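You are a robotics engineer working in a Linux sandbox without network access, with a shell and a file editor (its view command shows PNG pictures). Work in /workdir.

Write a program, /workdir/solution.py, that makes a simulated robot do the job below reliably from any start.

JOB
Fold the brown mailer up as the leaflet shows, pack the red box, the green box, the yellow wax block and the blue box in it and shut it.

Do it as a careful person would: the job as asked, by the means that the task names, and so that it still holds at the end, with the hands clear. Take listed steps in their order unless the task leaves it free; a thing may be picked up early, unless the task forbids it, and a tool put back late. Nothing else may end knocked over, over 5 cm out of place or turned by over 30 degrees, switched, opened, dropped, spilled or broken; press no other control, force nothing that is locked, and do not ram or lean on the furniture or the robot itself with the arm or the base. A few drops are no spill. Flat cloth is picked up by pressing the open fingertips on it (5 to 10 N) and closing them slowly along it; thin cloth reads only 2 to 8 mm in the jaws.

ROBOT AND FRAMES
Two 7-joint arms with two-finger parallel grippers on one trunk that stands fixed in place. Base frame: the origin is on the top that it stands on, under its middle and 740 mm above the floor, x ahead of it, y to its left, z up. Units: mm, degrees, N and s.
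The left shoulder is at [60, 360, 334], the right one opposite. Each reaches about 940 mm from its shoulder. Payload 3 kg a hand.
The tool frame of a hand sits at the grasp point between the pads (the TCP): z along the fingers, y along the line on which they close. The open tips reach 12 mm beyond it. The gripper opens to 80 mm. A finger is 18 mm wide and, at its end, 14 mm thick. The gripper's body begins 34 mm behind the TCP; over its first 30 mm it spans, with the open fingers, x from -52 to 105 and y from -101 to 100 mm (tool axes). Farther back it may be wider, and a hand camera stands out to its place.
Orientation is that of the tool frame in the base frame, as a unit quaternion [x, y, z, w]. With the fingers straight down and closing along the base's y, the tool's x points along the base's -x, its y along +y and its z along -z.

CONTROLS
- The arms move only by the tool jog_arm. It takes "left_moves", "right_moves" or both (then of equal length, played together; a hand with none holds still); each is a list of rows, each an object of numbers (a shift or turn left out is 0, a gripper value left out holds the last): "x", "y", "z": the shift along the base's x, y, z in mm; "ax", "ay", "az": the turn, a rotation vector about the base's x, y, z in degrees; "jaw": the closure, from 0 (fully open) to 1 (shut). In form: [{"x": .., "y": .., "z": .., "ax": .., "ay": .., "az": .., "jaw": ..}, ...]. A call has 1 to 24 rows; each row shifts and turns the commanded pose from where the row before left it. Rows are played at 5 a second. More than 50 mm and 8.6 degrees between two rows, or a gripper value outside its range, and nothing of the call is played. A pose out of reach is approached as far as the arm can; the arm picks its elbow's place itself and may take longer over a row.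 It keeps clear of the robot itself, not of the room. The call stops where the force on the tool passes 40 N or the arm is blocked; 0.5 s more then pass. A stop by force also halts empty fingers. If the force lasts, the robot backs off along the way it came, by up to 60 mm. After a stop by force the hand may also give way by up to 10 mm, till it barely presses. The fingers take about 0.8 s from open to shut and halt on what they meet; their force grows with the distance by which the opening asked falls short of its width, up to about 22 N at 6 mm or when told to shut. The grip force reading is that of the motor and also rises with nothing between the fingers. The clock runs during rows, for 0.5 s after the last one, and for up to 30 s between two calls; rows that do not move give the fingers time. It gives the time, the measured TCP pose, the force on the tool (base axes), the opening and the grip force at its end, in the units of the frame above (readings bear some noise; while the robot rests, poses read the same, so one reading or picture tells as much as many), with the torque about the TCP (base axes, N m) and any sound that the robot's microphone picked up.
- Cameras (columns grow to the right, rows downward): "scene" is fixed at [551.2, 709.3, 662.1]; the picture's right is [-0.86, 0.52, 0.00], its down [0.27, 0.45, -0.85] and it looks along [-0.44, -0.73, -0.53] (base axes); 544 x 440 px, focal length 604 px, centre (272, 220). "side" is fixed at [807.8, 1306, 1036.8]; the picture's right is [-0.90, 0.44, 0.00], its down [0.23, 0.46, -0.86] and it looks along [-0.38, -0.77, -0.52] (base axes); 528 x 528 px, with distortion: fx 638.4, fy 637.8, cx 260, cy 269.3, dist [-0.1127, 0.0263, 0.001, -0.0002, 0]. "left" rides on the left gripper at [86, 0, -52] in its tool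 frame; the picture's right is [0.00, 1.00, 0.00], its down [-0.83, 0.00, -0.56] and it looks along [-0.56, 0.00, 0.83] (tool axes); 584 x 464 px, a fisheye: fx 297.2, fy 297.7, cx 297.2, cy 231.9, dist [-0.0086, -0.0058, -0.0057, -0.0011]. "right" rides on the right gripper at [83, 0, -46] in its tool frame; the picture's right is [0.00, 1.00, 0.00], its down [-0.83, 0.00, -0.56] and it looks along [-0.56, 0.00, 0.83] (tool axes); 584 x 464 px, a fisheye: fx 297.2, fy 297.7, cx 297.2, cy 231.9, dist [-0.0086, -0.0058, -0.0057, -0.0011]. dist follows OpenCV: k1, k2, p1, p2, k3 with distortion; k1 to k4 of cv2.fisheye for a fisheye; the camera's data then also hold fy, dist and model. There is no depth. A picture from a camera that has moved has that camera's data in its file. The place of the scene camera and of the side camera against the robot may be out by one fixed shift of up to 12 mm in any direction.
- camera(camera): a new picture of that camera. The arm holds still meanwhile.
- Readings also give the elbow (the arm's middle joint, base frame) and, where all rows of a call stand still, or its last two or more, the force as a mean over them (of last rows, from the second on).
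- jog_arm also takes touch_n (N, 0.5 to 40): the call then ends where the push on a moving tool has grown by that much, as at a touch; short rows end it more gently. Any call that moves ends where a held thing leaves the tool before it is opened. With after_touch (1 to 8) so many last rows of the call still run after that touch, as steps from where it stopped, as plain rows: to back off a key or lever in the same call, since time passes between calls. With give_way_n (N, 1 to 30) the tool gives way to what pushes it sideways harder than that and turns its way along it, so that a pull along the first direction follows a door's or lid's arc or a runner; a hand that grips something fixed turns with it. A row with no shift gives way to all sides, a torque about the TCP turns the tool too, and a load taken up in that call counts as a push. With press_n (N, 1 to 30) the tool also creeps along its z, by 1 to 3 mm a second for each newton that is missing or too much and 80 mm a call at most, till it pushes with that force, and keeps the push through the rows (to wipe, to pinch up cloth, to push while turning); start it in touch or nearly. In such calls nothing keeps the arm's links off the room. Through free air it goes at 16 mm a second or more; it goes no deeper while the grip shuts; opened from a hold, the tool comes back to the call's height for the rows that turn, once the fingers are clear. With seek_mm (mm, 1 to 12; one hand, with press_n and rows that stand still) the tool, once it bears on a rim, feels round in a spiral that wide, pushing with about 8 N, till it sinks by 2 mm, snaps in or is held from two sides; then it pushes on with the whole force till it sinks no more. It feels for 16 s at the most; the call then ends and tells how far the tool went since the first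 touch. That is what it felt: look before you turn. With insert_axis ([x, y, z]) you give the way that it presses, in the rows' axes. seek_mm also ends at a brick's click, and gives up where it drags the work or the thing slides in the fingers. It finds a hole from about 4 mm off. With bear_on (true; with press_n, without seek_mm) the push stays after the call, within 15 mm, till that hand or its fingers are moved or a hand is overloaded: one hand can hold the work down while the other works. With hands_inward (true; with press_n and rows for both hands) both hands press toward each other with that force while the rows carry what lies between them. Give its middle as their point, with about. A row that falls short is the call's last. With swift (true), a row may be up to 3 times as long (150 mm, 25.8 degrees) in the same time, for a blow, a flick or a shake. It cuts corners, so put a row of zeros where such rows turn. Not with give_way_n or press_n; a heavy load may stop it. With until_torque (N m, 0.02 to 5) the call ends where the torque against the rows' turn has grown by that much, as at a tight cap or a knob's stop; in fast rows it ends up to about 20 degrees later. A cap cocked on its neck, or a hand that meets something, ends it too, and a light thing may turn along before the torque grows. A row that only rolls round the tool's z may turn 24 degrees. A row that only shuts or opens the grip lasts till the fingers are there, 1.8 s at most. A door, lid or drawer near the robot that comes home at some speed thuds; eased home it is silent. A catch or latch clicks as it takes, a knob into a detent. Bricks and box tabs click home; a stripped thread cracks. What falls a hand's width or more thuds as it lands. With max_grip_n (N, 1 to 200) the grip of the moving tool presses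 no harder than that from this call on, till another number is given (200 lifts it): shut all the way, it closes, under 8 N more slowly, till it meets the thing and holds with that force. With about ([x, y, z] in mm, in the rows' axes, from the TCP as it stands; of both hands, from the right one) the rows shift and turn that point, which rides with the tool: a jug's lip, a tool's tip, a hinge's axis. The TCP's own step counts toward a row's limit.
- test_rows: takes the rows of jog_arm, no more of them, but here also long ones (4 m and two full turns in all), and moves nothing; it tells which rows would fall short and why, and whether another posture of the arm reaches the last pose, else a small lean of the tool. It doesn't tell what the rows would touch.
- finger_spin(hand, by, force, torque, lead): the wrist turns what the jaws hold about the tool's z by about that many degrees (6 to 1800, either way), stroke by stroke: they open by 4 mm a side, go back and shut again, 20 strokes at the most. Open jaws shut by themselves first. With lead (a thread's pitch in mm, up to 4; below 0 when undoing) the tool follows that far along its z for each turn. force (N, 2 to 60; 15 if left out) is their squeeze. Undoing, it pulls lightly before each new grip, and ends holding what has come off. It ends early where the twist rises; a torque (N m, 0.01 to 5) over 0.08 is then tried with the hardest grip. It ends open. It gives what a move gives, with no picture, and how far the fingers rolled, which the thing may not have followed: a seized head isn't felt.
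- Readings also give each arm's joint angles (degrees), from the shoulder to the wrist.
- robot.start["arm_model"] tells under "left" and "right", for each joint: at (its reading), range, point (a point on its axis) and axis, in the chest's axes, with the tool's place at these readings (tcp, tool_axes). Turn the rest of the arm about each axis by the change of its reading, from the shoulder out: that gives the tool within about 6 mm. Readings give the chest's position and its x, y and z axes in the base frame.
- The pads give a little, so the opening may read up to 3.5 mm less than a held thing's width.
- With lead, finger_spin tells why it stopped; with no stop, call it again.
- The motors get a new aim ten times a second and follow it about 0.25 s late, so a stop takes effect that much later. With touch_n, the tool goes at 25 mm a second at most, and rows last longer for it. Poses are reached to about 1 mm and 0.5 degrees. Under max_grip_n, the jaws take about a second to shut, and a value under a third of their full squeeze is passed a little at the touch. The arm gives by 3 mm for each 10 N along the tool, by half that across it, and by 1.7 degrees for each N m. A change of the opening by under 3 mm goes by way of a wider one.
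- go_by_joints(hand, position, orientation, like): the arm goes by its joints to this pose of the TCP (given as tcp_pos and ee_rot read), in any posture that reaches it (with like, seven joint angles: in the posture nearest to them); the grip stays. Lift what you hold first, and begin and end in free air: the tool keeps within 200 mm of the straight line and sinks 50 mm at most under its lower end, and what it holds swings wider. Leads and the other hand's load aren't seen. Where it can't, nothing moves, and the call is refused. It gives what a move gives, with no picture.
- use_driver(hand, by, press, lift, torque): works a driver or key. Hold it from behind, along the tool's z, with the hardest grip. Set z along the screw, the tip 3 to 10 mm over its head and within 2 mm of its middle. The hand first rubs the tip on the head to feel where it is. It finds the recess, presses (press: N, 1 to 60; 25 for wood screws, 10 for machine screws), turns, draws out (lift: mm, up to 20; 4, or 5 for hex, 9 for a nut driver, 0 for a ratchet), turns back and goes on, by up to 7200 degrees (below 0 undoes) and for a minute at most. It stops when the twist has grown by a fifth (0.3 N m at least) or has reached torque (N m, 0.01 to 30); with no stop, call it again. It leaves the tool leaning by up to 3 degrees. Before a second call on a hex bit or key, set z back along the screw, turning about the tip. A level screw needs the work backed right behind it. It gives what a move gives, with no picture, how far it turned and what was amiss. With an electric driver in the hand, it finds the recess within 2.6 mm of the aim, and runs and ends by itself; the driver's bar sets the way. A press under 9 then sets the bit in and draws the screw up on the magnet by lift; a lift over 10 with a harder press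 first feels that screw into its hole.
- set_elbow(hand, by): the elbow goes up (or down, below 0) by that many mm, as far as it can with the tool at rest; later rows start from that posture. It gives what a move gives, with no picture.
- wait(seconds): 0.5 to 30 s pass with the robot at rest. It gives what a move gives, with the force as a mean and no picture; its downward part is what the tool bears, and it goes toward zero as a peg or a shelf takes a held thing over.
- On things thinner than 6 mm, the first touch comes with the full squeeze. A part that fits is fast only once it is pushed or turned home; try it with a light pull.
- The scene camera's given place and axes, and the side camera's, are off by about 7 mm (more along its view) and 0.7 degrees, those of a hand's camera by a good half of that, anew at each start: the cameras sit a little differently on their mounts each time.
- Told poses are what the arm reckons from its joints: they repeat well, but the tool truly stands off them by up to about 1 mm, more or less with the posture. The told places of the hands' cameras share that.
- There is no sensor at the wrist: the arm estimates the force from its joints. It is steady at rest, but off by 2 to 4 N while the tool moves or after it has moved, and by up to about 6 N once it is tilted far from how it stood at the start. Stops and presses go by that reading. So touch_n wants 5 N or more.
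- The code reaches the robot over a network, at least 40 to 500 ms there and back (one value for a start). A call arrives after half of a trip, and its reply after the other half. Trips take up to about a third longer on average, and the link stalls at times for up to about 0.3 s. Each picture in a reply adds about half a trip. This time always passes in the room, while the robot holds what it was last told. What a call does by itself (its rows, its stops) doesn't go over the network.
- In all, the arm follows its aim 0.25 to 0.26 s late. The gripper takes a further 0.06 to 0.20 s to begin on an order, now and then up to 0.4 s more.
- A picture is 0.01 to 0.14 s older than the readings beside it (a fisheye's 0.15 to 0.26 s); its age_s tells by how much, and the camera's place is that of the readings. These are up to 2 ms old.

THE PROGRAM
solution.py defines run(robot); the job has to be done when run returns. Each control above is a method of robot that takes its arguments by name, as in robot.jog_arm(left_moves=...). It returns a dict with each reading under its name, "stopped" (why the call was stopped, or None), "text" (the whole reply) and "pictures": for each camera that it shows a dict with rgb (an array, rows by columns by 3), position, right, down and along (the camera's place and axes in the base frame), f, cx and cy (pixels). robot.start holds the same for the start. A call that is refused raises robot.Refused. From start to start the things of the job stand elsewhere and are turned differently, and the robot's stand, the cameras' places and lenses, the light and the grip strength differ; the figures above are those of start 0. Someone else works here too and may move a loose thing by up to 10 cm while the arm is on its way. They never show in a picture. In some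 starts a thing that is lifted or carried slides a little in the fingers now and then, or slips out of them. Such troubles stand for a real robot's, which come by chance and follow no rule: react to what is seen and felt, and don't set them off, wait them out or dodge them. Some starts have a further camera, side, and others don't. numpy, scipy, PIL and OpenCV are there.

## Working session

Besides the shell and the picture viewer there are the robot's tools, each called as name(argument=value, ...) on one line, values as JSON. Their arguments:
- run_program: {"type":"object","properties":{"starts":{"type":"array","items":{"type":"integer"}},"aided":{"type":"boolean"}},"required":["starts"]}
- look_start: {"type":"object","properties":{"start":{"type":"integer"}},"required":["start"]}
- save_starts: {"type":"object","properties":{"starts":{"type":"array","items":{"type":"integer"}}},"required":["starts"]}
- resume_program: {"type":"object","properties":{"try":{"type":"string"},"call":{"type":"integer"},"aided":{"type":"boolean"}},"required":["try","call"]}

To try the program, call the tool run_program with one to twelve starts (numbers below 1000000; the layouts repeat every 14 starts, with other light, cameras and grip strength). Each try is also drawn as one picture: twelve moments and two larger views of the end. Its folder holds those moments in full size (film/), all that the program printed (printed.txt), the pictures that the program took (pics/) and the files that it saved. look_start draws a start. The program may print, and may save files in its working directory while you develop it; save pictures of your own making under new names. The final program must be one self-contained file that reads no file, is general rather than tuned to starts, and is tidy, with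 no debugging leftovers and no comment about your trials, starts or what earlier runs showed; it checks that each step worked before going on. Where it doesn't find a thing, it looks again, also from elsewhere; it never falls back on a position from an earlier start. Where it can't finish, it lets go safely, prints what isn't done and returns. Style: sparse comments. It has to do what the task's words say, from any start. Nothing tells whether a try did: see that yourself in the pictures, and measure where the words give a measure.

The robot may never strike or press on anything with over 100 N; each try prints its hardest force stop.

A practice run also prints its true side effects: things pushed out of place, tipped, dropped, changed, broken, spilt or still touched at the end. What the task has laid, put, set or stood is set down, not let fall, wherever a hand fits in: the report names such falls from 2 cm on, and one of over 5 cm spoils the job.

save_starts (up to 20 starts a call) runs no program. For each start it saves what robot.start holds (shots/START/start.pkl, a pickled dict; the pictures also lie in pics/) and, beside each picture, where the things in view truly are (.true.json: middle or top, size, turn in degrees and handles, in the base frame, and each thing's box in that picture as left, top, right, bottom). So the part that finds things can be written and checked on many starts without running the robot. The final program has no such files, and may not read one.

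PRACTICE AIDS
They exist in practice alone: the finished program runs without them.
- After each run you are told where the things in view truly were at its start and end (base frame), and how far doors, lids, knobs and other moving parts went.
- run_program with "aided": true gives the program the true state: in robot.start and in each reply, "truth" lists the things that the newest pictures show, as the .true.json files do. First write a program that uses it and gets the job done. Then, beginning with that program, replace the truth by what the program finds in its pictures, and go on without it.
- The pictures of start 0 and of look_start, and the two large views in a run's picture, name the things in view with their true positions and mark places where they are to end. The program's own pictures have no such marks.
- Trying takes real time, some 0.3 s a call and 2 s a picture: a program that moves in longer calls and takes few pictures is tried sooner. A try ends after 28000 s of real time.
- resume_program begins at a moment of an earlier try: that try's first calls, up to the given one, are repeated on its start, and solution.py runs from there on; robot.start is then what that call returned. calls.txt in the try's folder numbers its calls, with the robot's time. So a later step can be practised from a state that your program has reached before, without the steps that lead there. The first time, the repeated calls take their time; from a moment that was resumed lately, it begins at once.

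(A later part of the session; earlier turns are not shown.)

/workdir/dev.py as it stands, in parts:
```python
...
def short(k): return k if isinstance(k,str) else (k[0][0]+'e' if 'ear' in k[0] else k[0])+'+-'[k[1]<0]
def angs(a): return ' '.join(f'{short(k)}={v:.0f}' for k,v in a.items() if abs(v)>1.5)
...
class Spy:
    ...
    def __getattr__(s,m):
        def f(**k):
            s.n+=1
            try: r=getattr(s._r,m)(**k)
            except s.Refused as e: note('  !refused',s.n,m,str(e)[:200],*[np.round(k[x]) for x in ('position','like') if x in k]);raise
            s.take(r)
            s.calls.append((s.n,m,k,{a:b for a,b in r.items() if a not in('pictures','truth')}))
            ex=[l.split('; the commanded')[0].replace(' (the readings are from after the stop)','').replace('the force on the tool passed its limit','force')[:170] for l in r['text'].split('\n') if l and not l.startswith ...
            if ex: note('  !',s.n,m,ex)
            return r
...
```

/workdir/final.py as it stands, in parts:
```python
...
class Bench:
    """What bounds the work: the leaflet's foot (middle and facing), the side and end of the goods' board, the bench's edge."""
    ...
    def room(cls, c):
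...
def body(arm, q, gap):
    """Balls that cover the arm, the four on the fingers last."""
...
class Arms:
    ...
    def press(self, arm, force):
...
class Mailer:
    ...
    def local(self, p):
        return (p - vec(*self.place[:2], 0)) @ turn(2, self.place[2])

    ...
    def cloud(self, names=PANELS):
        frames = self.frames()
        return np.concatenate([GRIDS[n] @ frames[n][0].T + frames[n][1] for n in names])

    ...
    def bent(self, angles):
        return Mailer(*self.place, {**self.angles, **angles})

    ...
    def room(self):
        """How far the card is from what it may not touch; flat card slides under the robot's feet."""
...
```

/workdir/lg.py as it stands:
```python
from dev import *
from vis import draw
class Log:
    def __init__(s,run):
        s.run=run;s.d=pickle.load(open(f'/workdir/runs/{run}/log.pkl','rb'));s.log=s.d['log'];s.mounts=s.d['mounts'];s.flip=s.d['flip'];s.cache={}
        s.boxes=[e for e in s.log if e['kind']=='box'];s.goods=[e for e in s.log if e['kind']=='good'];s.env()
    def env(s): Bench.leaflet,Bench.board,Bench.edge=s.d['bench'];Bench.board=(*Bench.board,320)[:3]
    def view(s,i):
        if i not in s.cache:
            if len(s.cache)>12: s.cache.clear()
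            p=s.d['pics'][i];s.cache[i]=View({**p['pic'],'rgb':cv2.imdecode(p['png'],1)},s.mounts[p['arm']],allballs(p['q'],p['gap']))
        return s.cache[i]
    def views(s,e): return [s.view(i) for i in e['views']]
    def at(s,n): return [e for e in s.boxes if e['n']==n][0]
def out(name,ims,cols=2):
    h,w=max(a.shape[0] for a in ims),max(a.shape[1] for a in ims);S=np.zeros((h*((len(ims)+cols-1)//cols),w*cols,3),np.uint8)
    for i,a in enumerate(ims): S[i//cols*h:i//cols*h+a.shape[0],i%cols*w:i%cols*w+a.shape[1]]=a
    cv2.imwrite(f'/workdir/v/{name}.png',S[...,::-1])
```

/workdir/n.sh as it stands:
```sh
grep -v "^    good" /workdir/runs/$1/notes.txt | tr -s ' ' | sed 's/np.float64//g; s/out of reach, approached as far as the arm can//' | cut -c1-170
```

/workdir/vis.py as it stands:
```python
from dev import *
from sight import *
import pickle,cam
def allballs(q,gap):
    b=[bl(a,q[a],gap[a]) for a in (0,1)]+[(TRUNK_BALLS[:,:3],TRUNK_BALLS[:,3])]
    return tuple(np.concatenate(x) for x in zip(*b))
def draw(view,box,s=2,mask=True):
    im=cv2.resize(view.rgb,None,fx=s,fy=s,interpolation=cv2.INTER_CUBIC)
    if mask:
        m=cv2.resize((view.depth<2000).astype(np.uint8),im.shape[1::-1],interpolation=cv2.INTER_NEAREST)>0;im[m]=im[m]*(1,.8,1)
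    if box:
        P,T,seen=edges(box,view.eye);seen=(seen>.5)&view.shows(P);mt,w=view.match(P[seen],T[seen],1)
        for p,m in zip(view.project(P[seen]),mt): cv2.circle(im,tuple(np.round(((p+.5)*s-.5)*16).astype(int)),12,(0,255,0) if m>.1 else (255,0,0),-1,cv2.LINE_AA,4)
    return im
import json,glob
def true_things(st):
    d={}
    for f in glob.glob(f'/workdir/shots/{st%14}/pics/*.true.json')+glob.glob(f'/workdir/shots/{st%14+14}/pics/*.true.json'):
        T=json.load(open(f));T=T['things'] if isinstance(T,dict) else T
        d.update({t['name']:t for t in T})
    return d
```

run_program(starts=[18,26,15,22], aided=true)

```text
start 18: the program ran to its end; ended at 1411 s after 640 calls; force stops 9, the hardest at 70 N; side effects: none; picture: runs/075_start18/film.png
truly, at the start (base frame, mm): brown mailer middle [50.0, 169.0, 2.0], turned -84.0 degrees; red box middle [141.0, -206.0, 22.0], turned -87.0 degrees; brown mailer inside top [54.0, 170.0, 3.0], turned -84.0 degrees; green box middle [209.0, -203.0, 22.0], turned -87.0 degrees; yellow wax block middle [10.0, -212.0, 21.0], turned -87.0 degrees; blue box middle [74.0, -209.0, 21.0], turned -87.0 degrees; mailer leaflet middle [522.0, 81.0, 133.0], turned -79.0 degrees; teal t-shirt middle [426.0, -388.0, 35.0], its own corners (two of the hem, then the upper outer ends) [[431.0, -307.0, 2.0], [449.0, -383.0, 1.0], [328.0, -404.0, 1.0], [499.0, -327.0, 3.0]], the middle of its top edge [374.0, -480.0, 2.0], 17% lying open; yellow cloth middle [338.0, -612.0, 13.0], its own corners [[389.0, -664.0, 5.0], [432.0, -559.0, 1.0], [262.0, -519.0, 1.0], [246.0, -716.0, 1.0]], 40% lying open; brown mailer right lid wing middle [252.0, 75.0, 2.0], turned to 0.0 degrees (shut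 90.0, open 0.0); brown mailer tuck flap middle [329.0, 199.0, 2.0], turned to -0.0 degrees (shut 90.0, open 0.0)
truly, at the end (base frame, mm): brown mailer middle [232.0, 99.0, 2.0], turned 67.0 degrees; red box middle [140.0, -211.0, 22.0], turned -89.0 degrees; brown mailer inside top [228.0, 101.0, 3.0], turned 67.0 degrees; green box middle [208.0, -210.0, 22.0], turned -89.0 degrees; yellow wax block middle [9.0, -214.0, 21.0], turned -89.0 degrees; blue box middle [74.0, -213.0, 21.0], turned -89.0 degrees; brown mailer right inner wall middle [282.0, 221.0, 87.0], turned to 6.0 degrees (shut 90.0, open 0.0); brown mailer right lid wing middle [192.0, 241.0, 125.0], turned to -0.7 degrees (shut 90.0, open 0.0); brown mailer left lid wing middle [104.0, 27.0, 126.0], turned to 1.4 degrees (shut 90.0, open 0.0); brown mailer tuck flap middle [132.0, 141.0, 213.0], turned to 1.0 degrees (shut 90.0, open 0.0); brown mailer lid middle [148.0, 134.0, 124.0], turned to 1.5 degrees (shut 90.0, open 0.0); brown mailer right wall top middle [286.0, 230.0, 54.0], turned to 49.9 degrees (shut 90.0, open 0.0); brown mailer right front ear middle [306.0, 179.0, 34.0], turned to 85.4 degrees (shut 90.0, open 0.0); brown mailer right back ear middle [232.0, 212.0, 37.0], turned to 81.3 degrees (shut 90.0, open 0.0); brown mailer left inner wall middle [166.0, -60.0, 75.0], turned to 0.6 degrees (shut 90.0, open 0.0); brown mailer right outer wall middle [279.0, 213.0, 26.0], turned to 51.5 degrees (shut 90.0, open 0.0)
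truly, parts that move: brown mailer right lid wing turns from 90 (shut) to 0 (open) degrees: 0 at the start, -0.9 to 0.9 on the way, -0.7 at the end; brown mailer tuck flap turns from 90 (shut) to 0 (open) degrees: -0 at the start, -8.3 to 4.6 on the way, 1 at the end; brown mailer lid turns from 90 (shut) to 0 (open) degrees: 0 at the start, -39.6 to 16.5 on the way, 1.5 at the end; brown mailer left lid wing turns from 90 (shut) to 0 (open) degrees: 0 at the start, -1.3 to 1.5 on the way, 1.4 at the end; brown mailer back wall turns from 90 (shut) to 0 (open) degrees: -0 at the start, -0 to 134.2 on the way, 77.1 at the end; brown mailer right back ear turns from 90 (shut) to 0 (open) degrees: 0 at the start, -0.2 to 144.3 on the way, 81.3 at the end; brown mailer left back ear turns from 90 (shut) to 0 (open) degrees: 0 at the start, -0.2 to 141.1 on the way, 81.4 at the end; brown mailer right outer wall turns from 90 (shut) to 0 (open) degrees: 0 at the start, 0 to 91.5 on the way, 51.5 at the end
While rolling a side wall in, the left arm stopped in row 12 (left hand): the arm was blocked (forearm on something outside); the commanded pose is now the measured one; trying again.
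While rolling a side wall in, the left arm stopped in row 4 (left hand): the force on the tool passed its limit at 47 N (the readings are from after the stop); the commanded pose is now the measured one; trying again.
While rolling a side wall in, the left arm stopped in row 4 (left hand): the force on the tool passed its limit at 50 N (the readings are from after the stop); the commanded pose is now the measured one; trying again.
Stopped: the left arm stopped in row 4 (left hand): the force on the tool passed its limit at 62 N (the readings are from after the stop); the commanded pose is now the measured one. Not done: rolling a side wall in, turning the mailer for packing, packing the red box, packing the green box, packing the yellow wax block, packing the blue box, bending the wings, bending the tuck flap, folding the wings in, bending the lid, shutting the lid.

start 26: the program ran to its end; ended at 1461 s after 718 calls; force stops 8, the hardest at 55 N; side effects: none; picture: runs/075_start26/film.png
truly, at the start (base frame, mm): brown mailer middle [42.0, 193.0, 2.0], turned -92.0 degrees; red box middle [151.0, -174.0, 22.0], turned -81.0 degrees; brown mailer inside top [46.0, 193.0, 3.0], turned -92.0 degrees; green box middle [218.0, -163.0, 22.0], turned -81.0 degrees; yellow wax block middle [21.0, -195.0, 21.0], turned -81.0 degrees; blue box middle [85.0, -184.0, 21.0], turned -81.0 degrees; mailer leaflet middle [506.0, 105.0, 133.0], turned -105.0 degrees; teal t-shirt middle [426.0, -388.0, 35.0], its own corners (two of the hem, then the upper outer ends) [[431.0, -307.0, 2.0], [449.0, -383.0, 1.0], [328.0, -404.0, 1.0], [499.0, -327.0, 3.0]], the middle of its top edge [374.0, -480.0, 2.0], 17% lying open; brown mailer tuck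 flap middle [322.0, 183.0, 2.0], turned to -0.0 degrees (shut 90.0, open 0.0); yellow cloth middle [338.0, -612.0, 13.0], its own corners [[389.0, -664.0, 5.0], [432.0, -559.0, 1.0], [262.0, -519.0, 1.0], [246.0, -716.0, 1.0]], 40% lying open; order board middle [115.0, -180.0, 6.0], turned -81.0 degrees; brown mailer lid middle [232.0, 186.0, 2.0], turned to 0.0 degrees (shut 90.0, open 0.0); brown mailer right lid wing middle [229.0, 71.0, 2.0], turned to 0.0 degrees (shut 90.0, open 0.0)
truly, at the end (base frame, mm): brown mailer middle [238.0, 99.0, 2.0], turned 69.0 degrees; red box middle [151.0, -175.0, 22.0], turned -81.0 degrees; brown mailer inside top [234.0, 100.0, 3.0], turned 69.0 degrees; green box middle [218.0, -164.0, 22.0], turned -81.0 degrees; yellow wax block middle [21.0, -195.0, 21.0], turned -81.0 degrees; blue box middle [85.0, -185.0, 21.0], turned -81.0 degrees; brown mailer right inner wall middle [285.0, 222.0, 87.0], turned to 8.4 degrees (shut 90.0, open 0.0); brown mailer right lid wing middle [192.0, 240.0, 125.0], turned to -1.0 degrees (shut 90.0, open 0.0); brown mailer left lid wing middle [111.0, 23.0, 125.0], turned to 3.9 degrees (shut 90.0, open 0.0); brown mailer tuck flap middle [135.0, 138.0, 212.0], turned to 4.1 degrees (shut 90.0, open 0.0); brown mailer lid middle [151.0, 132.0, 124.0], turned to 1.7 degrees (shut 90.0, open 0.0); brown mailer right wall top middle [288.0, 232.0, 54.0], turned to 48.0 degrees (shut 90.0, open 0.0); brown mailer right front ear middle [310.0, 182.0, 34.0], turned to 83.7 degrees (shut 90.0, open 0.0); brown mailer right back ear middle [234.0, 211.0, 38.0], turned to 82.1 degrees (shut 90.0, open 0.0); brown mailer right outer wall middle [281.0, 214.0, 26.0], turned to 51.3 degrees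 (shut 90.0, open 0.0); brown mailer left inner wall middle [176.0, -64.0, 73.0], turned to 0.2 degrees (shut 90.0, open 0.0)
truly, parts that move: brown mailer tuck flap turns from 90 (shut) to 0 (open) degrees: -0 at the start, -5.7 to 4.7 on the way, 4.1 at the end; brown mailer lid turns from 90 (shut) to 0 (open) degrees: 0 at the start, -36.6 to 17.7 on the way, 1.7 at the end; brown mailer right lid wing turns from 90 (shut) to 0 (open) degrees: 0 at the start, -1.3 to 1.9 on the way, -1 at the end; brown mailer left lid wing turns from 90 (shut) to 0 (open) degrees: 0 at the start, 0 to 3.9 on the way, 3.9 at the end; brown mailer back wall turns from 90 (shut) to 0 (open) degrees: -0 at the start, -0 to 133.1 on the way, 76 at the end; brown mailer right back ear turns from 90 (shut) to 0 (open) degrees: 0 at the start, -0.8 to 143.1 on the way, 82.1 at the end; brown mailer left back ear turns from 90 (shut) to 0 (open) degrees: 0 at the start, 0 to 141.7 on the way, 82.2 at the end; brown mailer right outer wall turns from 90 (shut) to 0 (open) degrees: 0 at the start, 0 to 91.5 on the way, 51.3 at the end
While raising the back wall, the lid didn't come up; trying again.
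While raising the back wall, the lid didn't come up; trying again.
While rolling a side wall in, the left arm stopped in row 12 (left hand): the arm was blocked (forearm on something outside); the commanded pose is now the measured one; trying again.
While rolling a side wall in, the left arm stopped in row 5 (left hand): the force on the tool passed its limit at 43 N (the readings are from after the stop); the commanded pose is now the measured one; trying again.
While rolling a side wall in, the left arm stopped in row 5 (left hand): the force on the tool passed its limit at 50 N (the readings are from after the stop); the commanded pose is now the measured one; trying again.
Stopped: the left arm stopped in row 4 (left hand): the force on the tool passed its limit at 44 N (the readings are from after the stop); the commanded pose is now the measured one. Not done: rolling a side wall in, turning the mailer for packing, packing the red box, packing the green box, packing the yellow wax block, packing the blue box, bending the wings, bending the tuck flap, folding the wings in, bending the lid, shutting the lid.

start 15: the program ran to its end; ended at 1212 s after 619 calls; force stops 9, the hardest at 54 N; side effects: none; picture: runs/075_start15/film.png
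truly, at the start (base frame, mm): brown mailer middle [134.0, 179.0, 2.0], turned -81.0 degrees; red box middle [200.0, -151.0, 22.0], turned -92.0 degrees; brown mailer inside top [138.0, 179.0, 3.0], turned -81.0 degrees; green box middle [268.0, -153.0, 22.0], turned -92.0 degrees; yellow wax block middle [68.0, -147.0, 21.0], turned -92.0 degrees; blue box middle [133.0, -149.0, 21.0], turned -92.0 degrees; mailer leaflet middle [548.0, 160.0, 133.0], turned -91.0 degrees; teal t-shirt middle [476.0, -338.0, 35.0], its own corners (two of the hem, then the upper outer ends) [[481.0, -257.0, 2.0], [499.0, -333.0, 1.0], [378.0, -354.0, 1.0], [549.0, -277.0, 3.0]], the middle of its top edge [424.0, -430.0, 2.0], 17% lying open; brown mailer tuck flap middle [411.0, 222.0, 2.0], turned to -0.0 degrees (shut 90.0, open 0.0); brown mailer lid middle [322.0, 208.0, 2.0], turned to 0.0 degrees (shut 90.0, open 0.0); brown mailer right lid wing middle [341.0, 94.0, 2.0], turned to 0.0 degrees (shut 90.0, open 0.0); brown mailer left lid wing middle [305.0, 322.0, 2.0], turned to 0.0 degrees (shut 90.0, open 0.0); yellow cloth middle [388.0, -562.0, 13.0], its own corners [[438.0, -614.0, 5.0], [482.0, -509.0, 1.0], [312.0, -470.0, 1.0], [296.0, -666.0, 1.0]], 40% lying open
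truly, at the end (base frame, mm): brown mailer middle [258.0, 94.0, 2.0], turned 65.0 degrees; red box middle [200.0, -152.0, 22.0], turned -92.0 degrees; brown mailer inside top [254.0, 95.0, 3.0], turned 65.0 degrees; green box middle [268.0, -154.0, 22.0], turned -92.0 degrees; yellow wax block middle [68.0, -148.0, 21.0], turned -92.0 degrees; blue box middle [133.0, -150.0, 21.0], turned -92.0 degrees; brown mailer right inner wall middle [314.0, 215.0, 87.0], turned to 2.2 degrees (shut 90.0, open 0.0); brown mailer right lid wing middle [222.0, 238.0, 125.0], turned to -0.7 degrees (shut 90.0, open 0.0); brown mailer left lid wing middle [125.0, 28.0, 125.0], turned to 1.4 degrees (shut 90.0, open 0.0); brown mailer tuck flap middle [156.0, 141.0, 212.0], turned to 0.8 degrees (shut 90.0, open 0.0); brown mailer right wall top middle [318.0, 222.0, 54.0], turned to 50.8 degrees (shut 90.0, open 0.0); brown mailer lid middle [174.0, 133.0, 124.0], turned to 1.5 degrees (shut 90.0, open 0.0); brown mailer right back ear middle [262.0, 207.0, 38.0], turned to 81.1 degrees (shut 90.0, open 0.0); brown mailer right front ear middle [336.0, 171.0, 34.0], turned to 83.6 degrees (shut 90.0, open 0.0); brown mailer right outer wall middle [310.0, 205.0, 26.0], turned to 51.1 degrees (shut 90.0, open 0.0); brown mailer left inner wall middle [184.0, -65.0, 72.0], turned to -0.6 degrees (shut 90.0, open 0.0)
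truly, parts that move: brown mailer tuck flap turns from 90 (shut) to 0 (open) degrees: -0 at the start, -1.9 to 4.7 on the way, 0.8 at the end; brown mailer lid turns from 90 (shut) to 0 (open) degrees: 0 at the start, -29.6 to 20.8 on the way, 1.5 at the end; brown mailer right lid wing turns from 90 (shut) to 0 (open) degrees: 0 at the start, -0.9 to 0.7 on the way, -0.7 at the end; brown mailer left lid wing turns from 90 (shut) to 0 (open) degrees: 0 at the start, -1.4 to 1.8 on the way, 1.4 at the end; brown mailer right inner wall turns from 90 (shut) to 0 (open) degrees: 0 at the start, -0.4 to 14.2 on the way, 2.2 at the end; brown mailer right wall top turns from 90 (shut) to 0 (open) degrees: 0 at the start, -0.3 to 97.7 on the way, 50.8 at the end; brown mailer right back ear turns from 90 (shut) to 0 (open) degrees: 0 at the start, -0.1 to 142.2 on the way, 81.1 at the end; brown mailer back wall turns from 90 (shut) to 0 (open) degrees: -0 at the start, -0 to 132.9 on the way, 76.4 at the end
While raising a side wall, the outer panel is bent by -2 degrees; trying again.
While rolling a side wall in, the left arm stopped in row 12 (left hand): the arm was blocked (forearm on something outside); the commanded pose is now the measured one; trying again.
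While rolling a side wall in, the left arm stopped in row 5 (left hand): the force on the tool passed its limit at 52 N (the readings are from after the stop); the commanded pose is now the measured one; trying again.
While rolling a side wall in, the left arm stopped in row 5 (left hand): the force on the tool passed its limit at 51 N (the readings are from after the stop); the commanded pose is now the measured one; trying again.
Stopped: the left arm stopped in row 6 (left hand): the force on the tool passed its limit at 50 N (the readings are from after the stop); the commanded pose is now the measured one. Not done: rolling a side wall in, turning the mailer for packing, packing the red box, packing the green box, packing the yellow wax block, packing the blue box, bending the wings, bending the tuck flap, folding the wings in, bending the lid, shutting the lid.

start 22: the program ran to its end; ended at 1138 s after 608 calls; force stops 1, the hardest at 40 N; side effects: none; picture: runs/075_start22/film.png
truly, at the start (base frame, mm): brown mailer middle [127.0, -164.0, 2.0], turned 81.0 degrees; red box middle [85.0, 181.0, 22.0], turned 86.0 degrees; brown mailer inside top [123.0, -164.0, 3.0], turned 81.0 degrees; green box middle [17.0, 186.0, 22.0], turned 86.0 degrees; yellow wax block middle [216.0, 173.0, 21.0], turned 86.0 degrees; blue box middle [152.0, 177.0, 21.0], turned 86.0 degrees
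truly, at the end (base frame, mm): brown mailer middle [231.0, -46.0, 2.0], turned -84.0 degrees; brown mailer left wall top middle [221.0, 54.0, 65.0], turned to 89.4 degrees (shut 90.0, open 0.0); brown mailer left lid wing middle [222.0, 46.0, 39.0], turned to 89.0 degrees (shut 90.0, open 0.0); brown mailer lid middle [232.0, -46.0, 62.0], turned to 90.9 degrees (shut 90.0, open 0.0); brown mailer back wall middle [294.0, -39.0, 33.0], turned to 91.2 degrees (shut 90.0, open 0.0); brown mailer left inner wall middle [221.0, 50.0, 34.0], turned to 89.9 degrees (shut 90.0, open 0.0); brown mailer left outer wall middle [221.0, 57.0, 33.0], turned to 89.6 degrees (shut 90.0, open 0.0); brown mailer right wall top middle [242.0, -145.0, 64.0], turned to 93.3 degrees (shut 90.0, open 0.0); brown mailer front wall middle [165.0, -53.0, 33.0], turned to 85.5 degrees (shut 90.0, open 0.0); brown mailer tuck flap middle [170.0, -52.0, 32.0], turned to 88.6 degrees (shut 90.0, open 0.0); brown mailer right lid wing middle [241.0, -138.0, 39.0], turned to 89.0 degrees (shut 90.0, open 0.0); brown mailer right front ear middle [204.0, -149.0, 34.0], turned to 89.5 degrees (shut 90.0, open 0.0); brown mailer right inner wall middle [241.0, -142.0, 33.0], turned to 86.1 degrees (shut 90.0, open 0.0); brown mailer right outer wall middle [242.0, -149.0, 33.0], turned to 89.6 degrees (shut 90.0, open 0.0); order board middle [122.0, 179.0, 6.0], turned 86.0 degrees
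truly, parts that move: brown mailer front wall turns from 90 (shut) to 0 (open) degrees: 0 at the start, 0 to 143.8 on the way, 85.5 at the end; brown mailer left front ear turns from 90 (shut) to 0 (open) degrees: -0 at the start, -20.5 to 142.7 on the way, 89.5 at the end; brown mailer right front ear turns from 90 (shut) to 0 (open) degrees: -0 at the start, -20.7 to 142.8 on the way, 89.5 at the end; brown mailer right outer wall turns from 90 (shut) to 0 (open) degrees: 0 at the start, 0 to 90.4 on the way, 89.6 at the end; brown mailer right wall top turns from 90 (shut) to 0 (open) degrees: 0 at the start, 0 to 93.7 on the way, 93.3 at the end; brown mailer left outer wall turns from 90 (shut) to 0 (open) degrees: 0 at the start, 0 to 90.7 on the way, 89.6 at the end; brown mailer right inner wall turns from 90 (shut) to 0 (open) degrees: 0 at the start, 0 to 118.9 on the way, 86.1 at the end; brown mailer back wall turns from 90 (shut) to 0 (open) degrees: -0 at the start, -0.2 to 134.1 on the way, 91.2 at the end
The mailer is folded, packed and shut.
```

```bash
cd /workdir; ./n.sh 075_start18 | grep -v "^ [NF] " | cut -c1-150 | sed -n '28,140p' | grep -v "approach\|^ saw.* 0\.[7-9]"
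```

```text
#128 t288 held [ 121. -125. -95.] back=80 lid=11
#134 t294 raise_lid/back_wall [ 121. -125. -95.] back=37 lid=3
#150 t324 drag/bring/back_wall [ 184. -151. -94.] 
#166 t361 held [ 184. -151. -94.] tilt1 back=94 lid=9
#171 t394 held [ 182. -151. -94.] back=134 lid=-40
 ! 177 jog_arm ['the right wrist leant on something, up to 10 N']
 ! 178 wait ['the right wrist leant on something, up to 10 N']
#179 t414 held [ 180. -151. -95.] back=85 lid=16 tuck=-8
 ! 180 jog_arm ['the right wrist leant on something, up to 8 N']
#188 t427 back_wall [ 181. -151. -95.] back=77 lid=2 tuck=-0
 saw [-0.6 -0.4 -0.2] 0.64
== raising the front wall 188
#197 t462 pinch/steer/swing_round [ 181. -151. -95.] 
#206 t483 steer/swing_round/bring/front_wall [ 205. -117. 29.] tuck=1
#211 t494 pinch/steer/swing_round [ 205. -117. 29.] 
#219 t510 steer/swing_round/bring/front_wall [ 225. -126. 96.] 
#224 t518 pinch/steer/swing_round [ 225. -126. 96.] 
#232 t531 steer/swing_round/bring/front_wall [ 222. -129. 84.] 
#237 t537 pinch/steer/swing_round [ 222. -129. 84.] 
#245 t550 steer/swing_round/bring/front_wall [ 222. -125. 96.] 
#259 t575 drag/bring/front_wall [ 213. -126. 96.] back=75
#280 t616 held [ 209. -128. 95.] front=4
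#285 t619 front_wall [ 209. -128. 95.] 
 ! 289 jog_arm ['stopped in row 4 (left hand): force at 40 N']
#297 t643 held [ 207. -129. 95.] front=50 back=77
#302 t646 front_wall [ 207. -129. 95.] front=24
#306 t673 held [ 207. -130. 94.] front=144 fe+=-21 fe-=-20
#312 t679 front_wall [ 207. -129. 94.] front=86 fe+=-9 fe-=-8
 saw [ 1.6 -0.1 0.2] 0.66
== folding a pair of ears in 312
#321 t697 pinch/steer/bring [ 207. -128. 95.] 
#327 t708 steer/bring/present/ears [ 263. -181. 88.] back=74
#331 t725 held [ 264. -181. 88.] fe+=142
#336 t729 ears [ 264. -181. 88.] fe+=84
#342 t750 held [ 264. -181. 88.] be+=140
#347 t754 ears [ 264. -181. 88.] be+=82
== raising a side wall 347
#360 t793 held [ 264. -183. 88.] tilt1 back=76 fe+=90 be+=90 outer+=90 rim+=9 inner+=7
#366 t797 side_wall [ 265. -181. 88.] fe+=84 be+=82 outer+=49 rim+=3 inner+=1
== folding a pair of ears in 366
#374 t842 unpinch/steer/bring/present [292. 9. 79.] back=70 lid=0
#383 t856 pinch/steer/bring [292. 9. 79.] outer+=52
#389 t865 steer/bring/present/ears [296. 12. 80.] fe+=85 outer+=60
 saw [ 1.3 2.1 -0.5] outer+=-12 0.68
#394 t884 held [295. 15. 78.] outer+=53 fe-=146
#399 t889 ears [294. 15. 78.] fe-=85
#405 t912 held [294. 16. 78.] fe+=84 outer+=51 be-=140
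#410 t916 ears [294. 15. 78.] be-=81
== raising a side wall 410
#418 t937 steer/bring/present/side_wall [ 288. -119. 100.] 
#431 t974 held [ 288. -118. 100.] tilt1 fe-=90 outer-=90 rim-=7 inner-=7
#437 t979 side_wall [ 289. -121. 100.] fe-=85 outer-=49 rim-=1 inner-=1
== rolling a side wall in 437
#444 t991 steer/bring/present/first_roll [ 260. -117. 112.] 
#453 t1009 unpinch/first_roll [ 258. -115. 112.] outer+=49 fe-=98 be-=98 outer-=91 rim-=42 inner-=12
#466 t1029 first_roll [ 258. -113. 112.] fe-=90 be-=90 rim-=44
 ! 467 jog_arm ['the left forearm leant on something, up to 38 N', 'hardest press of base, trunk or arm so far: 35 N', 'stopped in row 12 (left hand):
 ! 468 jog_arm ['hardest press of base, trunk or arm so far: 35 N']
WITHDRAW the left arm stopped in row 12 (left hand): the arm was blocked (forearm on something outside); the commanded pose is now the measured one
 ! 469 jog_arm ['hardest press of base, trunk or arm so far: 35 N']
 ! 470 jog_arm ['hardest press of base, trunk or arm so far: 35 N']
 ! 471 jog_arm ['hardest press of base, trunk or arm so far: 35 N']
 ! 472 jog_arm ['hardest press of base, trunk or arm so far: 35 N']
 ! 473 go_by_joints ['hardest press of base, trunk or arm so far: 35 N']
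 ! 474 jog_arm ['hardest press of base, trunk or arm so far: 35 N']
 ! 475 go_by_joints ['hardest press of base, trunk or arm so far: 35 N']
 ! 476 wait ['hardest press of base, trunk or arm so far: 35 N']
 ! 479 go_by_joints ['hardest press of base, trunk or arm so far: 35 N']
 ! 480 go_by_joints ['hardest press of base, trunk or arm so far: 35 N']
 ! 481 jog_arm ['hardest press of base, trunk or arm so far: 35 N']
 ! 482 go_by_joints ['hardest press of base, trunk or arm so far: 35 N']
 ! 483 jog_arm ['hardest press of base, trunk or arm so far: 35 N']
 ! 484 wait ['hardest press of base, trunk or arm so far: 35 N']
#487 t1066 find_mailer [ 256. -104. 110.] back=77 lid=2 outer+=46 fe-=85 be-=81 outer-=52 rim-=49 inner-=6
 ! 488 go_by_joints ['hardest press of base, trunk or arm so far: 35 N']
 ! 489 wait ['hardest press of base, trunk or arm so far: 35 N']
#492 t1103 pinch/steer/bring [ 256. -104. 110.] 
 ! 493 jog_arm ['hardest press of base, trunk or arm so far: 35 N']
 ! 494 jog_arm ['hardest press of base, trunk or arm so far: 35 N']
 ! 495 wait ['hardest press of base, trunk or arm so far: 35 N']
#498 t1112 steer/bring/present/first_roll [230. -97. 118.] back=73
 ! 499 go_by_joints ['hardest press of base, trunk or arm so far: 35 N']
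 ! 500 go_by_joints ['hardest press of base, trunk or arm so far: 35 N']
 ! 501 jog_arm ['hardest press of base, trunk or arm so far: 35 N']
 ! 502 jog_arm ['hardest press of base, trunk or arm so far: 35 N']
 ! 503 jog_arm ['hardest press of base, trunk or arm so far: 35 N']
 ! 504 jog_arm ['hardest press of base, trunk or arm so far: 35 N']
 ! 505 wait ['hardest press of base, trunk or arm so far: 35 N']
#508 t1132 unpinch/first_roll [230. -97. 118.] back=71 fe-=88 be-=84 outer-=76 rim-=70 inner-=8
 saw [-0.5 -0.3 -0.7] outer-=14 rim-=-25 0.68
 ! 509 jog_arm ['hardest press of base, trunk or arm so far: 35 N']
 ! 510 jog_arm ['hardest press of base, trunk or arm so far: 35 N']
 ! 511 go_by_joints ['hardest press of base, trunk or arm so far: 35 N']
 ! 512 jog_arm ['hardest press of base, trunk or arm so far: 35 N']
 ! 513 wait ['hardest press of base, trunk or arm so far: 35 N']
 ! 517 jog_arm ['hardest press of base, trunk or arm so far: 35 N']
 ! 518 wait ['hardest press of base, trunk or arm so far: 35 N']
#521 t1152 first_roll [233. -94. 115.] be-=87 outer-=73 rim-=72
 saw [-1.4 -0.9 -0.3] back=17 outer-=17 rim-=-27 0.67
 ! 522 jog_arm ['hardest press of base, trunk or arm so far: 35 N', 'stopped in row 10 (left hand): force at 70 N']
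 ! 523 jog_arm ['hardest press of base, trunk or arm so far: 35 N', 'stopped in row 4 (left hand): force at 47 N']
 ! 524 jog_arm ['hardest press of base, trunk or arm so far: 35 N']
```

```bash
cd /workdir && sed -i "s/'stops so','taken'))/'stops so','taken','hardest press'))/" dev.py && cat > n.sh <<'E'
grep -v "^    good" /workdir/runs/$1/notes.txt | sed "s/'hardest press[^']*'//" | grep -v '\[\]$' | tr -s ' ' | sed 's/np.float64//g; s/out of reach, approached as far as the arm can//' | cut -c1-170
E
cat > nd.py <<'E'
"""python3 nd.py RUN n.. : distances arm <-> card (nearest logged truth)"""
from lg import *
import sys
L=Log(sys.argv[1]);names=('left','right') if L.flip[1]<0 else ('right','left')
for n in map(int,sys.argv[2:]):
    r=[c[3] for c in L.d['calls'] if c[0]<=n and 'left_joint angles' in c[3]][-1];e=[e for e in L.boxes if e['n']<=n+1][-1];b=e['true']
    print(n,b.place,angs(b.angles))
    for a in (0,1):
        q=np.array(r[names[a]+'_joint angles']);c,rr,link=body(a,q[None],40);o=[]
        for l in (3,4,5):
            for name in ('lid','tuck',('wing',1),('wing',-1)):
                P=b.cloud([name]);d=(np.linalg.norm(c[0][:,None]-P,axis=-1)-rr[:,None])+999*(link!=l)[:,None];i,j=np.unravel_index(d.argmin(),d.shape)
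                if d.min()<25: o+=[short(name),round(d.min()),f'L{l}',b.local(P[j]).round(),b.local(c[0][i]).round()]
        Bench.leaflet,Bench.board,Bench.edge=L.d['bench']
        print('  ','NF'[a],q.round(),'bench',round((Bench.room(c[0])-rr).min()),*o)
E
python3 nd.py 075_start18 466 467; for r in 075_start26 075_start15 075_start22 074_start17; do ./n.sh $r | grep -B2 -A1 "forearm" | head -8; ./n.sh $r | grep " first_roll" | head -1;  done
```

```text
466 [ 258. -113.  112.] front=85 back=69 fe+=83 be+=83 outer+=49 rim+=3 fe-=90 be-=90 outer-=90 rim-=44 inner-=10
   N [  61.  -11.  -33.  169.   -8.   33. -166.] bench 67
   F [128. -14. -63. 160.   6.  27.  -7.] bench 30
467 [ 258. -113.  112.] front=85 back=69 fe+=83 be+=83 outer+=49 rim+=3 fe-=90 be-=90 outer-=90 rim-=44 inner-=10
   N [  67.    1.  -31.  168.   10.   22. -176.] bench 59
   F [128. -14. -63. 160.   6.  27.  -7.] bench 30
#547 t1138 first_roll [ 257. -102. 112.] be-=90
 saw [-0.9 -0.1 -0.2] back=14 0.64
 ! 548 jog_arm ['the left forearm leant on something, up to 40 N', , 'stopped in row 12 (left hand): the arm was blocked (forearm on something outside)']
WITHDRAW the left arm stopped in row 12 (left hand): the arm was blocked (forearm on something outside); the commanded pose is now the measured one
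#568 t1170 find_mailer [255. -88. 109.] back=76 lid=-0 tuck=4 outer+=47 wing+=3 fe-=83 be-=82 outer-=51 rim-=48 inner-=7
#547 t1138 first_roll [ 257. -102. 112.] be-=90
#448 t911 first_roll [ 257. -102. 112.] be-=90
 saw [-1.1 0.5 -0.3] back=21 0.67
 ! 449 jog_arm ['the left forearm leant on something, up to 40 N', , 'stopped in row 12 (left hand): the arm was blocked (forearm on something outside)']
WITHDRAW the left arm stopped in row 12 (left hand): the arm was blocked (forearm on something outside); the commanded pose is now the measured one
#469 t941 find_mailer [253. -85. 110.] back=76 lid=2 outer+=47 fe-=84 be-=81 outer-=51 rim-=50 inner-=2
#448 t911 first_roll [ 257. -102. 112.] be-=90
 F [110. -26.6 41.9] err [ 0.1 -0.4 -0.1] F [-2.1 2.2 3.1] q [ 58 26 2 134 -3 20 -120] gap 59.7
#183 t369 ears [ 280. -190. 88.] fe+=83
 ! 186 jog_arm ['the left forearm leant on something, up to 12 N']
 ! 187 wait ['the left forearm leant on something, up to 4 N']
#188 t389 held [ 275. -196. 92.] back=84 be+=133
 N [-72.7 -65.6 50.2] err [-0. -0.8 0.3] F [-0.6 -5.4 0.2] q [ -22 8 43 169 35 7 -103] gap 3.2
 F [110.6 31.8 41. ] err [-0.5 -0.9 -0.1] F [0.3 0.4 2.8] q [ 78 24 -9 139 46 16 -155] gap 70.2
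 ! 189 jog_arm ['the left forearm leant on something, up to 5 N']
#301 t602 first_roll [ 259. -103. 112.] be+=79 be-=90
 F [ 69.7 -66.7 49.7] err [ 0.2 -0. -0.2] F [ 1.4 0.4 -0.5] q [ 35 16 20 158 26 -3 -26] gap 2.7
#302 t678 ears [295. -45. 126.] tilt1 fe-=83
 ! 305 jog_arm ['the right forearm leant on something, up to 17 N']
#307 t699 held [293. -45. 126.] outer+=47 be-=138
#360 t796 first_roll [ 258. -102. 112.] be-=90
```

```bash
cd /workdir && cat > t.py <<'E'
from lg import *
for run,ns,a,arm in (('075_start18',(466,467),{'back':88,'lid':4},0),('075_start15',(448,449),{'back':88,'lid':4},0),('075_start22',(301,302,303,304,305,306),{'back':86,'lid':-2},0),('075_start22',(186,),{'back':84},1),('074_start17',(305,),{},0)):
  L=Log(run);names=('left','right') if L.flip[1]<0 else ('right','left')
  for n in ns:
    r=[c[3] for c in L.d['calls'] if c[0]<=n and 'left_joint angles' in c[3]][-1];e=[e for e in L.boxes if e['n']<=n+1][-1];b=e['true'].bent(a)
    q=np.array(r[names[arm]+'_joint angles']);c,rr,link=body(arm,q[None],40);o=[]
    for l in (3,4,5,6):
        P=b.cloud(['lid','tuck',('wing',1),('wing',-1)]);d=(np.linalg.norm(c[0][:,None]-P,axis=-1)-rr[:,None])+999*(link!=l)[:,None];i,j=np.unravel_index(d.argmin(),d.shape)
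        if d.min()<30: o+=[round(d.min()),f'L{l}',b.local(P[j]).round(),b.local(c[0][i]).round()]
    print(run,n,angs({k:b.angles[k] for k in('back','lid','tuck')}),q.round(),*o)
E
python3 t.py | tr -s ' '; for r in 075_start26 075_start15; do ./n.sh $r | grep -v "^ [NF] " | cut -c1-130 | grep -v "approach\|^ saw.* 0\.[7-9]\|pinch/\|array" | sed '/^== rolling/,$d'; done
```

```text
075_start18 466 back=88 lid=4 [ 61. -11. -33. 169. -8. 33. -166.] 23 L6 [-107. 62. 172.] [-104. 17. 174.]
075_start18 467 back=88 lid=4 [ 67. 1. -31. 168. 10. 22. -176.] -3 L4 [-55. 59. 245.] [-56. 44. 290.] 9 L5 [-79. 59. 238.] [-96. 41. 289.] 24 L6 [-84. 63. 134.] [-87. 18. 134.]
075_start15 448 back=88 lid=4 [ 22. -9. 13. 168. 9. 33. -176.] 24 L6 [-100. 62. 172.] [-103. 16. 174.]
075_start15 449 back=88 lid=4 [ 23. 1. 15. 167. 9. 23. -172.] -1 L4 [-55. 59. 245.] [-59. 45. 291.] 12 L5 [-79. 59. 238.] [-98. 40. 290.] 24 L6 [-84. 63. 134.] [-85. 17. 135.]
075_start22 301 back=86 lid=-2 tuck=-14 [ 49. -9. -17. 168. -1. 32. -168.]
075_start22 302 back=86 lid=-2 tuck=-14 [ 60. 9. -20. 164. -12. 23. -152.] -13 L4 [-16. 100. 241.] [-20. 69. 259.] 29 L5 [-79. 98. 234.] [-89. 29. 266.]
075_start22 303 back=86 lid=-2 tuck=-14 [ 59. 8. -20. 164. -11. 23. -154.] -12 L4 [-24. 100. 241.] [-20. 68. 261.] 28 L5 [-79. 98. 234.] [-91. 31. 266.]
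075_start22 304 back=86 lid=-2 tuck=-14 [ 47. 8. -9. 166. 16. 19. -180.] 14 L4 [-55. 100. 241.] [-56. 41. 265.] 19 L5 [-79. 98. 234.] [-96. 41. 265.]
075_start22 305 back=86 lid=-2 tuck=-14 [ 63. 9. -23. 163. -16. 24. -148.] -18 L4 [-16. 100. 241.] [-20. 73. 258.] 30 L5 [-79. 98. 234.] [-85. 28. 266.]
075_start22 306 back=86 lid=-2 tuck=-14 [ 48. 8. -9. 166. 17. 18. -180.] 14 L4 [-55. 100. 241.] [-55. 41. 265.] 19 L5 [-79. 98. 234.] [-95. 42. 264.]
075_start22 186 back=84 tuck=-14 [ 79. 24. -9. 139. 46. 16. -155.] -7 L4 [ 79. 104. 233.] [105. 123. 261.] 24 L5 [131. 83. 164.] [132. 16. 186.] -6 L6 [123. 75. 103.] [119. 59. 104.]
074_start17 305 back=70 tuck=-14 [ -16. 18. 42. 159. -20. 15. -171.] 17 L4 [-79. 155. 218.] [-78. 107. 265.] 18 L6 [-123. 95. 91.] [-120. 57. 104.]
== surveying the bench 0
#11 t18 survey [ 42. 193. -92.] 
 saw NONE
#12 t18 survey [ 42. 193. -92.] 
bench ((416.0), (-138.0), (14.85861444792466)) ((122.17035400629715), (-0.16051207146480542), (258.3138039959992)) 700.0 [ 42.7 -1
== raising the back wall 38
#52 t115 drag/bring/start_lid/back_wall [ 74. -148. -87.] 
 ! 70 jog_arm ['stopped in row 9 (right hand): force at 40 N']
#76 t176 held [ 71. -150. -86.] 
#82 t180 start_lid/back_wall [ 71. -150. -86.] 
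WITHDRAW the lid didn't come up
#102 t214 find_mailer [ 71. -150. -86.] 
 ! 120 jog_arm ['stopped in row 4 (right hand): force at 40 N']
#127 t290 held [ 68. -152. -86.] 
#133 t294 start_lid/back_wall [ 68. -152. -86.] 
WITHDRAW the lid didn't come up
#152 t326 find_mailer [ 68. -152. -86.] 
#175 t398 held [ 66. -154. -86.] back=51 lid=17 tuck=4
#181 t402 start_lid/back_wall [ 66. -153. -86.] back=18 lid=3 tuck=1
#196 t428 drag/bring/raise_lid/back_wall [ 126. -152. -86.] back=20
#210 t466 held [ 126. -153. -86.] back=78 lid=14
#216 t471 raise_lid/back_wall [ 126. -153. -86.] back=36 lid=5
#232 t499 drag/bring/back_wall [ 183. -156. -86.] 
#246 t532 held [ 183. -157. -86.] tilt1 back=92 lid=13
#251 t563 held [ 180. -158. -86.] back=133 lid=-37
 ! 257 jog_arm ['the right wrist leant on something, up to 9 N']
 ! 258 wait ['the right wrist leant on something, up to 9 N']
#259 t582 held [ 178. -159. -87.] back=84 lid=17 tuck=-6
 ! 260 jog_arm ['the right wrist leant on something, up to 9 N']
#269 t596 back_wall [ 179. -159. -86.] back=76 lid=2 tuck=-0
== raising the front wall 269
#286 t634 steer/swing_round/bring/front_wall [ 186. -186. -28.] tuck=2
#300 t663 steer/swing_round/bring/front_wall [ 267. -164. 90.] 
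#313 t680 steer/swing_round/bring/front_wall [ 265. -169. 78.] 
#327 t700 drag/bring/front_wall [ 257. -166. 77.] wing-=2
#347 t736 held [ 254. -166. 77.] front=4 back=78
#352 t739 front_wall [ 254. -166. 77.] 
#362 t757 held [ 253. -166. 76.] front=50
#367 t760 front_wall [ 253. -166. 76.] front=24
#371 t786 held [ 252. -167. 76.] front=145 fe+=-24 fe-=-22
#377 t791 front_wall [ 253. -166. 76.] front=86 fe+=-11 fe-=-9
 saw [-0.9 0.5 0.4] 0.66
== folding a pair of ears in 377
#407 t850 steer/bring/present/ears [ 264. -180. 100.] 
#412 t867 held [ 264. -179. 100.] back=69 fe+=144
#417 t871 ears [ 264. -180. 100.] fe+=84
#423 t890 held [ 264. -180. 100.] back=76 be+=141
#428 t894 ears [ 264. -179. 100.] be+=82
== raising a side wall 428
#435 t905 steer/bring/present/side_wall [ 280. -186. 94.] back=72 lid=-0
#449 t941 held [ 279. -190. 95.] tilt2 fe+=90 be+=91 outer+=90 rim+=8 inner+=7
#455 t945 side_wall [ 280. -186. 94.] fe+=84 be+=82 outer+=50 rim+=1 inner+=1
== folding a pair of ears in 455
#477 t999 steer/bring/present/ears [251. -30. 96.] tilt1 outer+=54
#482 t1018 held [251. -30. 96.] tilt1 fe-=141
#487 t1022 ears [250. -30. 96.] tilt1 fe-=82
#493 t1043 held [250. -29. 96.] tilt1 be-=141
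#498 t1047 ears [250. -29. 96.] tilt1 be-=82
== raising a side wall 498
#506 t1062 steer/bring/present/side_wall [ 260. -105. 112.] tilt1 back=73 lid=-2
#519 t1097 held [ 258. -103. 112.] tilt1 outer+=52 fe-=90 outer-=90 rim-=8 inner-=7
#525 t1102 side_wall [ 260. -105. 112.] fe-=82 outer-=48 rim-=1 inner-=1
== surveying the bench 0
#11 t19 survey [134. 179. -81.] 
 saw NONE
#12 t19 survey [134. 179. -81.] 
 saw 0.4 None
bench ((456.0), (-162.0), (2.2239612403854787)) ((69.18105769232314), (0.03404647754262374), (322.6406902568865)) 700.0 [ 135. -17
== raising the back wall 38
#52 t106 drag/bring/start_lid/back_wall [ 126. -175. -99.] 
 ! 70 jog_arm ['stopped in row 4 (right hand): force at 40 N']
#77 t164 held [ 123. -176. -99.] back=47 lid=20 tuck=4
#83 t168 start_lid/back_wall [ 123. -176. -99.] back=16 lid=5 tuck=1
#98 t192 drag/bring/raise_lid/back_wall [ 165. -176. -100.] back=18
#112 t227 held [ 165. -176. -100.] back=76 lid=18
#118 t232 raise_lid/back_wall [ 165. -176. -100.] back=35 lid=8
#133 t256 drag/bring/back_wall [ 203. -177. -99.] 
#147 t286 held [ 202. -178. -99.] tilt1 back=90 lid=15
#152 t317 held [ 199. -178. -99.] back=133 lid=-30
 ! 158 jog_arm ['stopped in row 9 (right hand): force at 40 N']
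#162 t338 held [ 208. -180. -99.] back=92 lid=11
#171 t350 back_wall [ 208. -180. -99.] back=75 lid=2
== raising the front wall 171
#188 t387 steer/swing_round/bring/front_wall [ 216. -178. -31.] 
#202 t415 steer/swing_round/bring/front_wall [ 263. -162. 96.] 
#215 t431 steer/swing_round/bring/front_wall [ 259. -167. 84.] 
 ! 231 jog_arm ['stopped in row 5 (left hand): force at 40 N']
#239 t472 held [ 255. -168. 83.] front=46
#244 t475 front_wall [ 255. -168. 83.] front=22
 saw [ 1. -0.8 1.3] 0.67
#248 t500 held [ 255. -169. 83.] front=145 back=77 fe+=-24 fe-=-22
#254 t505 front_wall [ 255. -168. 83.] front=86 fe+=-10 fe-=-10
 saw [ 1. -0.6 1. ] 0.64
== folding a pair of ears in 254
#268 t549 steer/bring/present/ears [ 294. -214. 88.] back=73
#272 t564 held [ 294. -214. 88.] back=70 fe+=143
#277 t567 ears [ 294. -214. 88.] fe+=83
#282 t585 held [ 294. -215. 88.] back=74 be+=142
#287 t588 ears [ 294. -214. 88.] be+=82
== raising a side wall 287
#300 t623 held [ 294. -218. 89.] tilt1 fe+=90 be+=91 outer+=90 rim+=8 inner+=8
#306 t627 side_wall [ 294. -214. 88.] fe+=83 be+=82 outer+=49 rim+=1 inner+=1
== folding a pair of ears in 306
#328 t688 steer/bring/present/ears [281. -37. 91.] 
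#333 t706 held [281. -36. 90.] outer+=51 rim+=-1 fe-=141
#338 t710 ears [281. -36. 90.] inner+=-1 fe-=82
#344 t730 held [280. -36. 90.] be-=140
#349 t733 ears [280. -36. 90.] be-=81
== raising a side wall 349
#357 t747 steer/bring/present/side_wall [ 260. -105. 112.] outer+=49
#370 t781 held [ 259. -101. 112.] 
#376 t784 side_wall [ 260. -104. 112.] 
WITHDRAW the outer panel is bent by -2 degrees
#396 t812 find_mailer [ 260. -104. 112.] 
#407 t841 steer/bring/present/side_wall [ 259. -104. 112.] 
#420 t874 held [ 259. -100. 112.] tilt1 fe-=90 outer-=90 rim-=8 inner-=7
#426 t878 side_wall [ 258. -104. 112.] fe-=83 outer-=48 rim-=1 inner-=1
```

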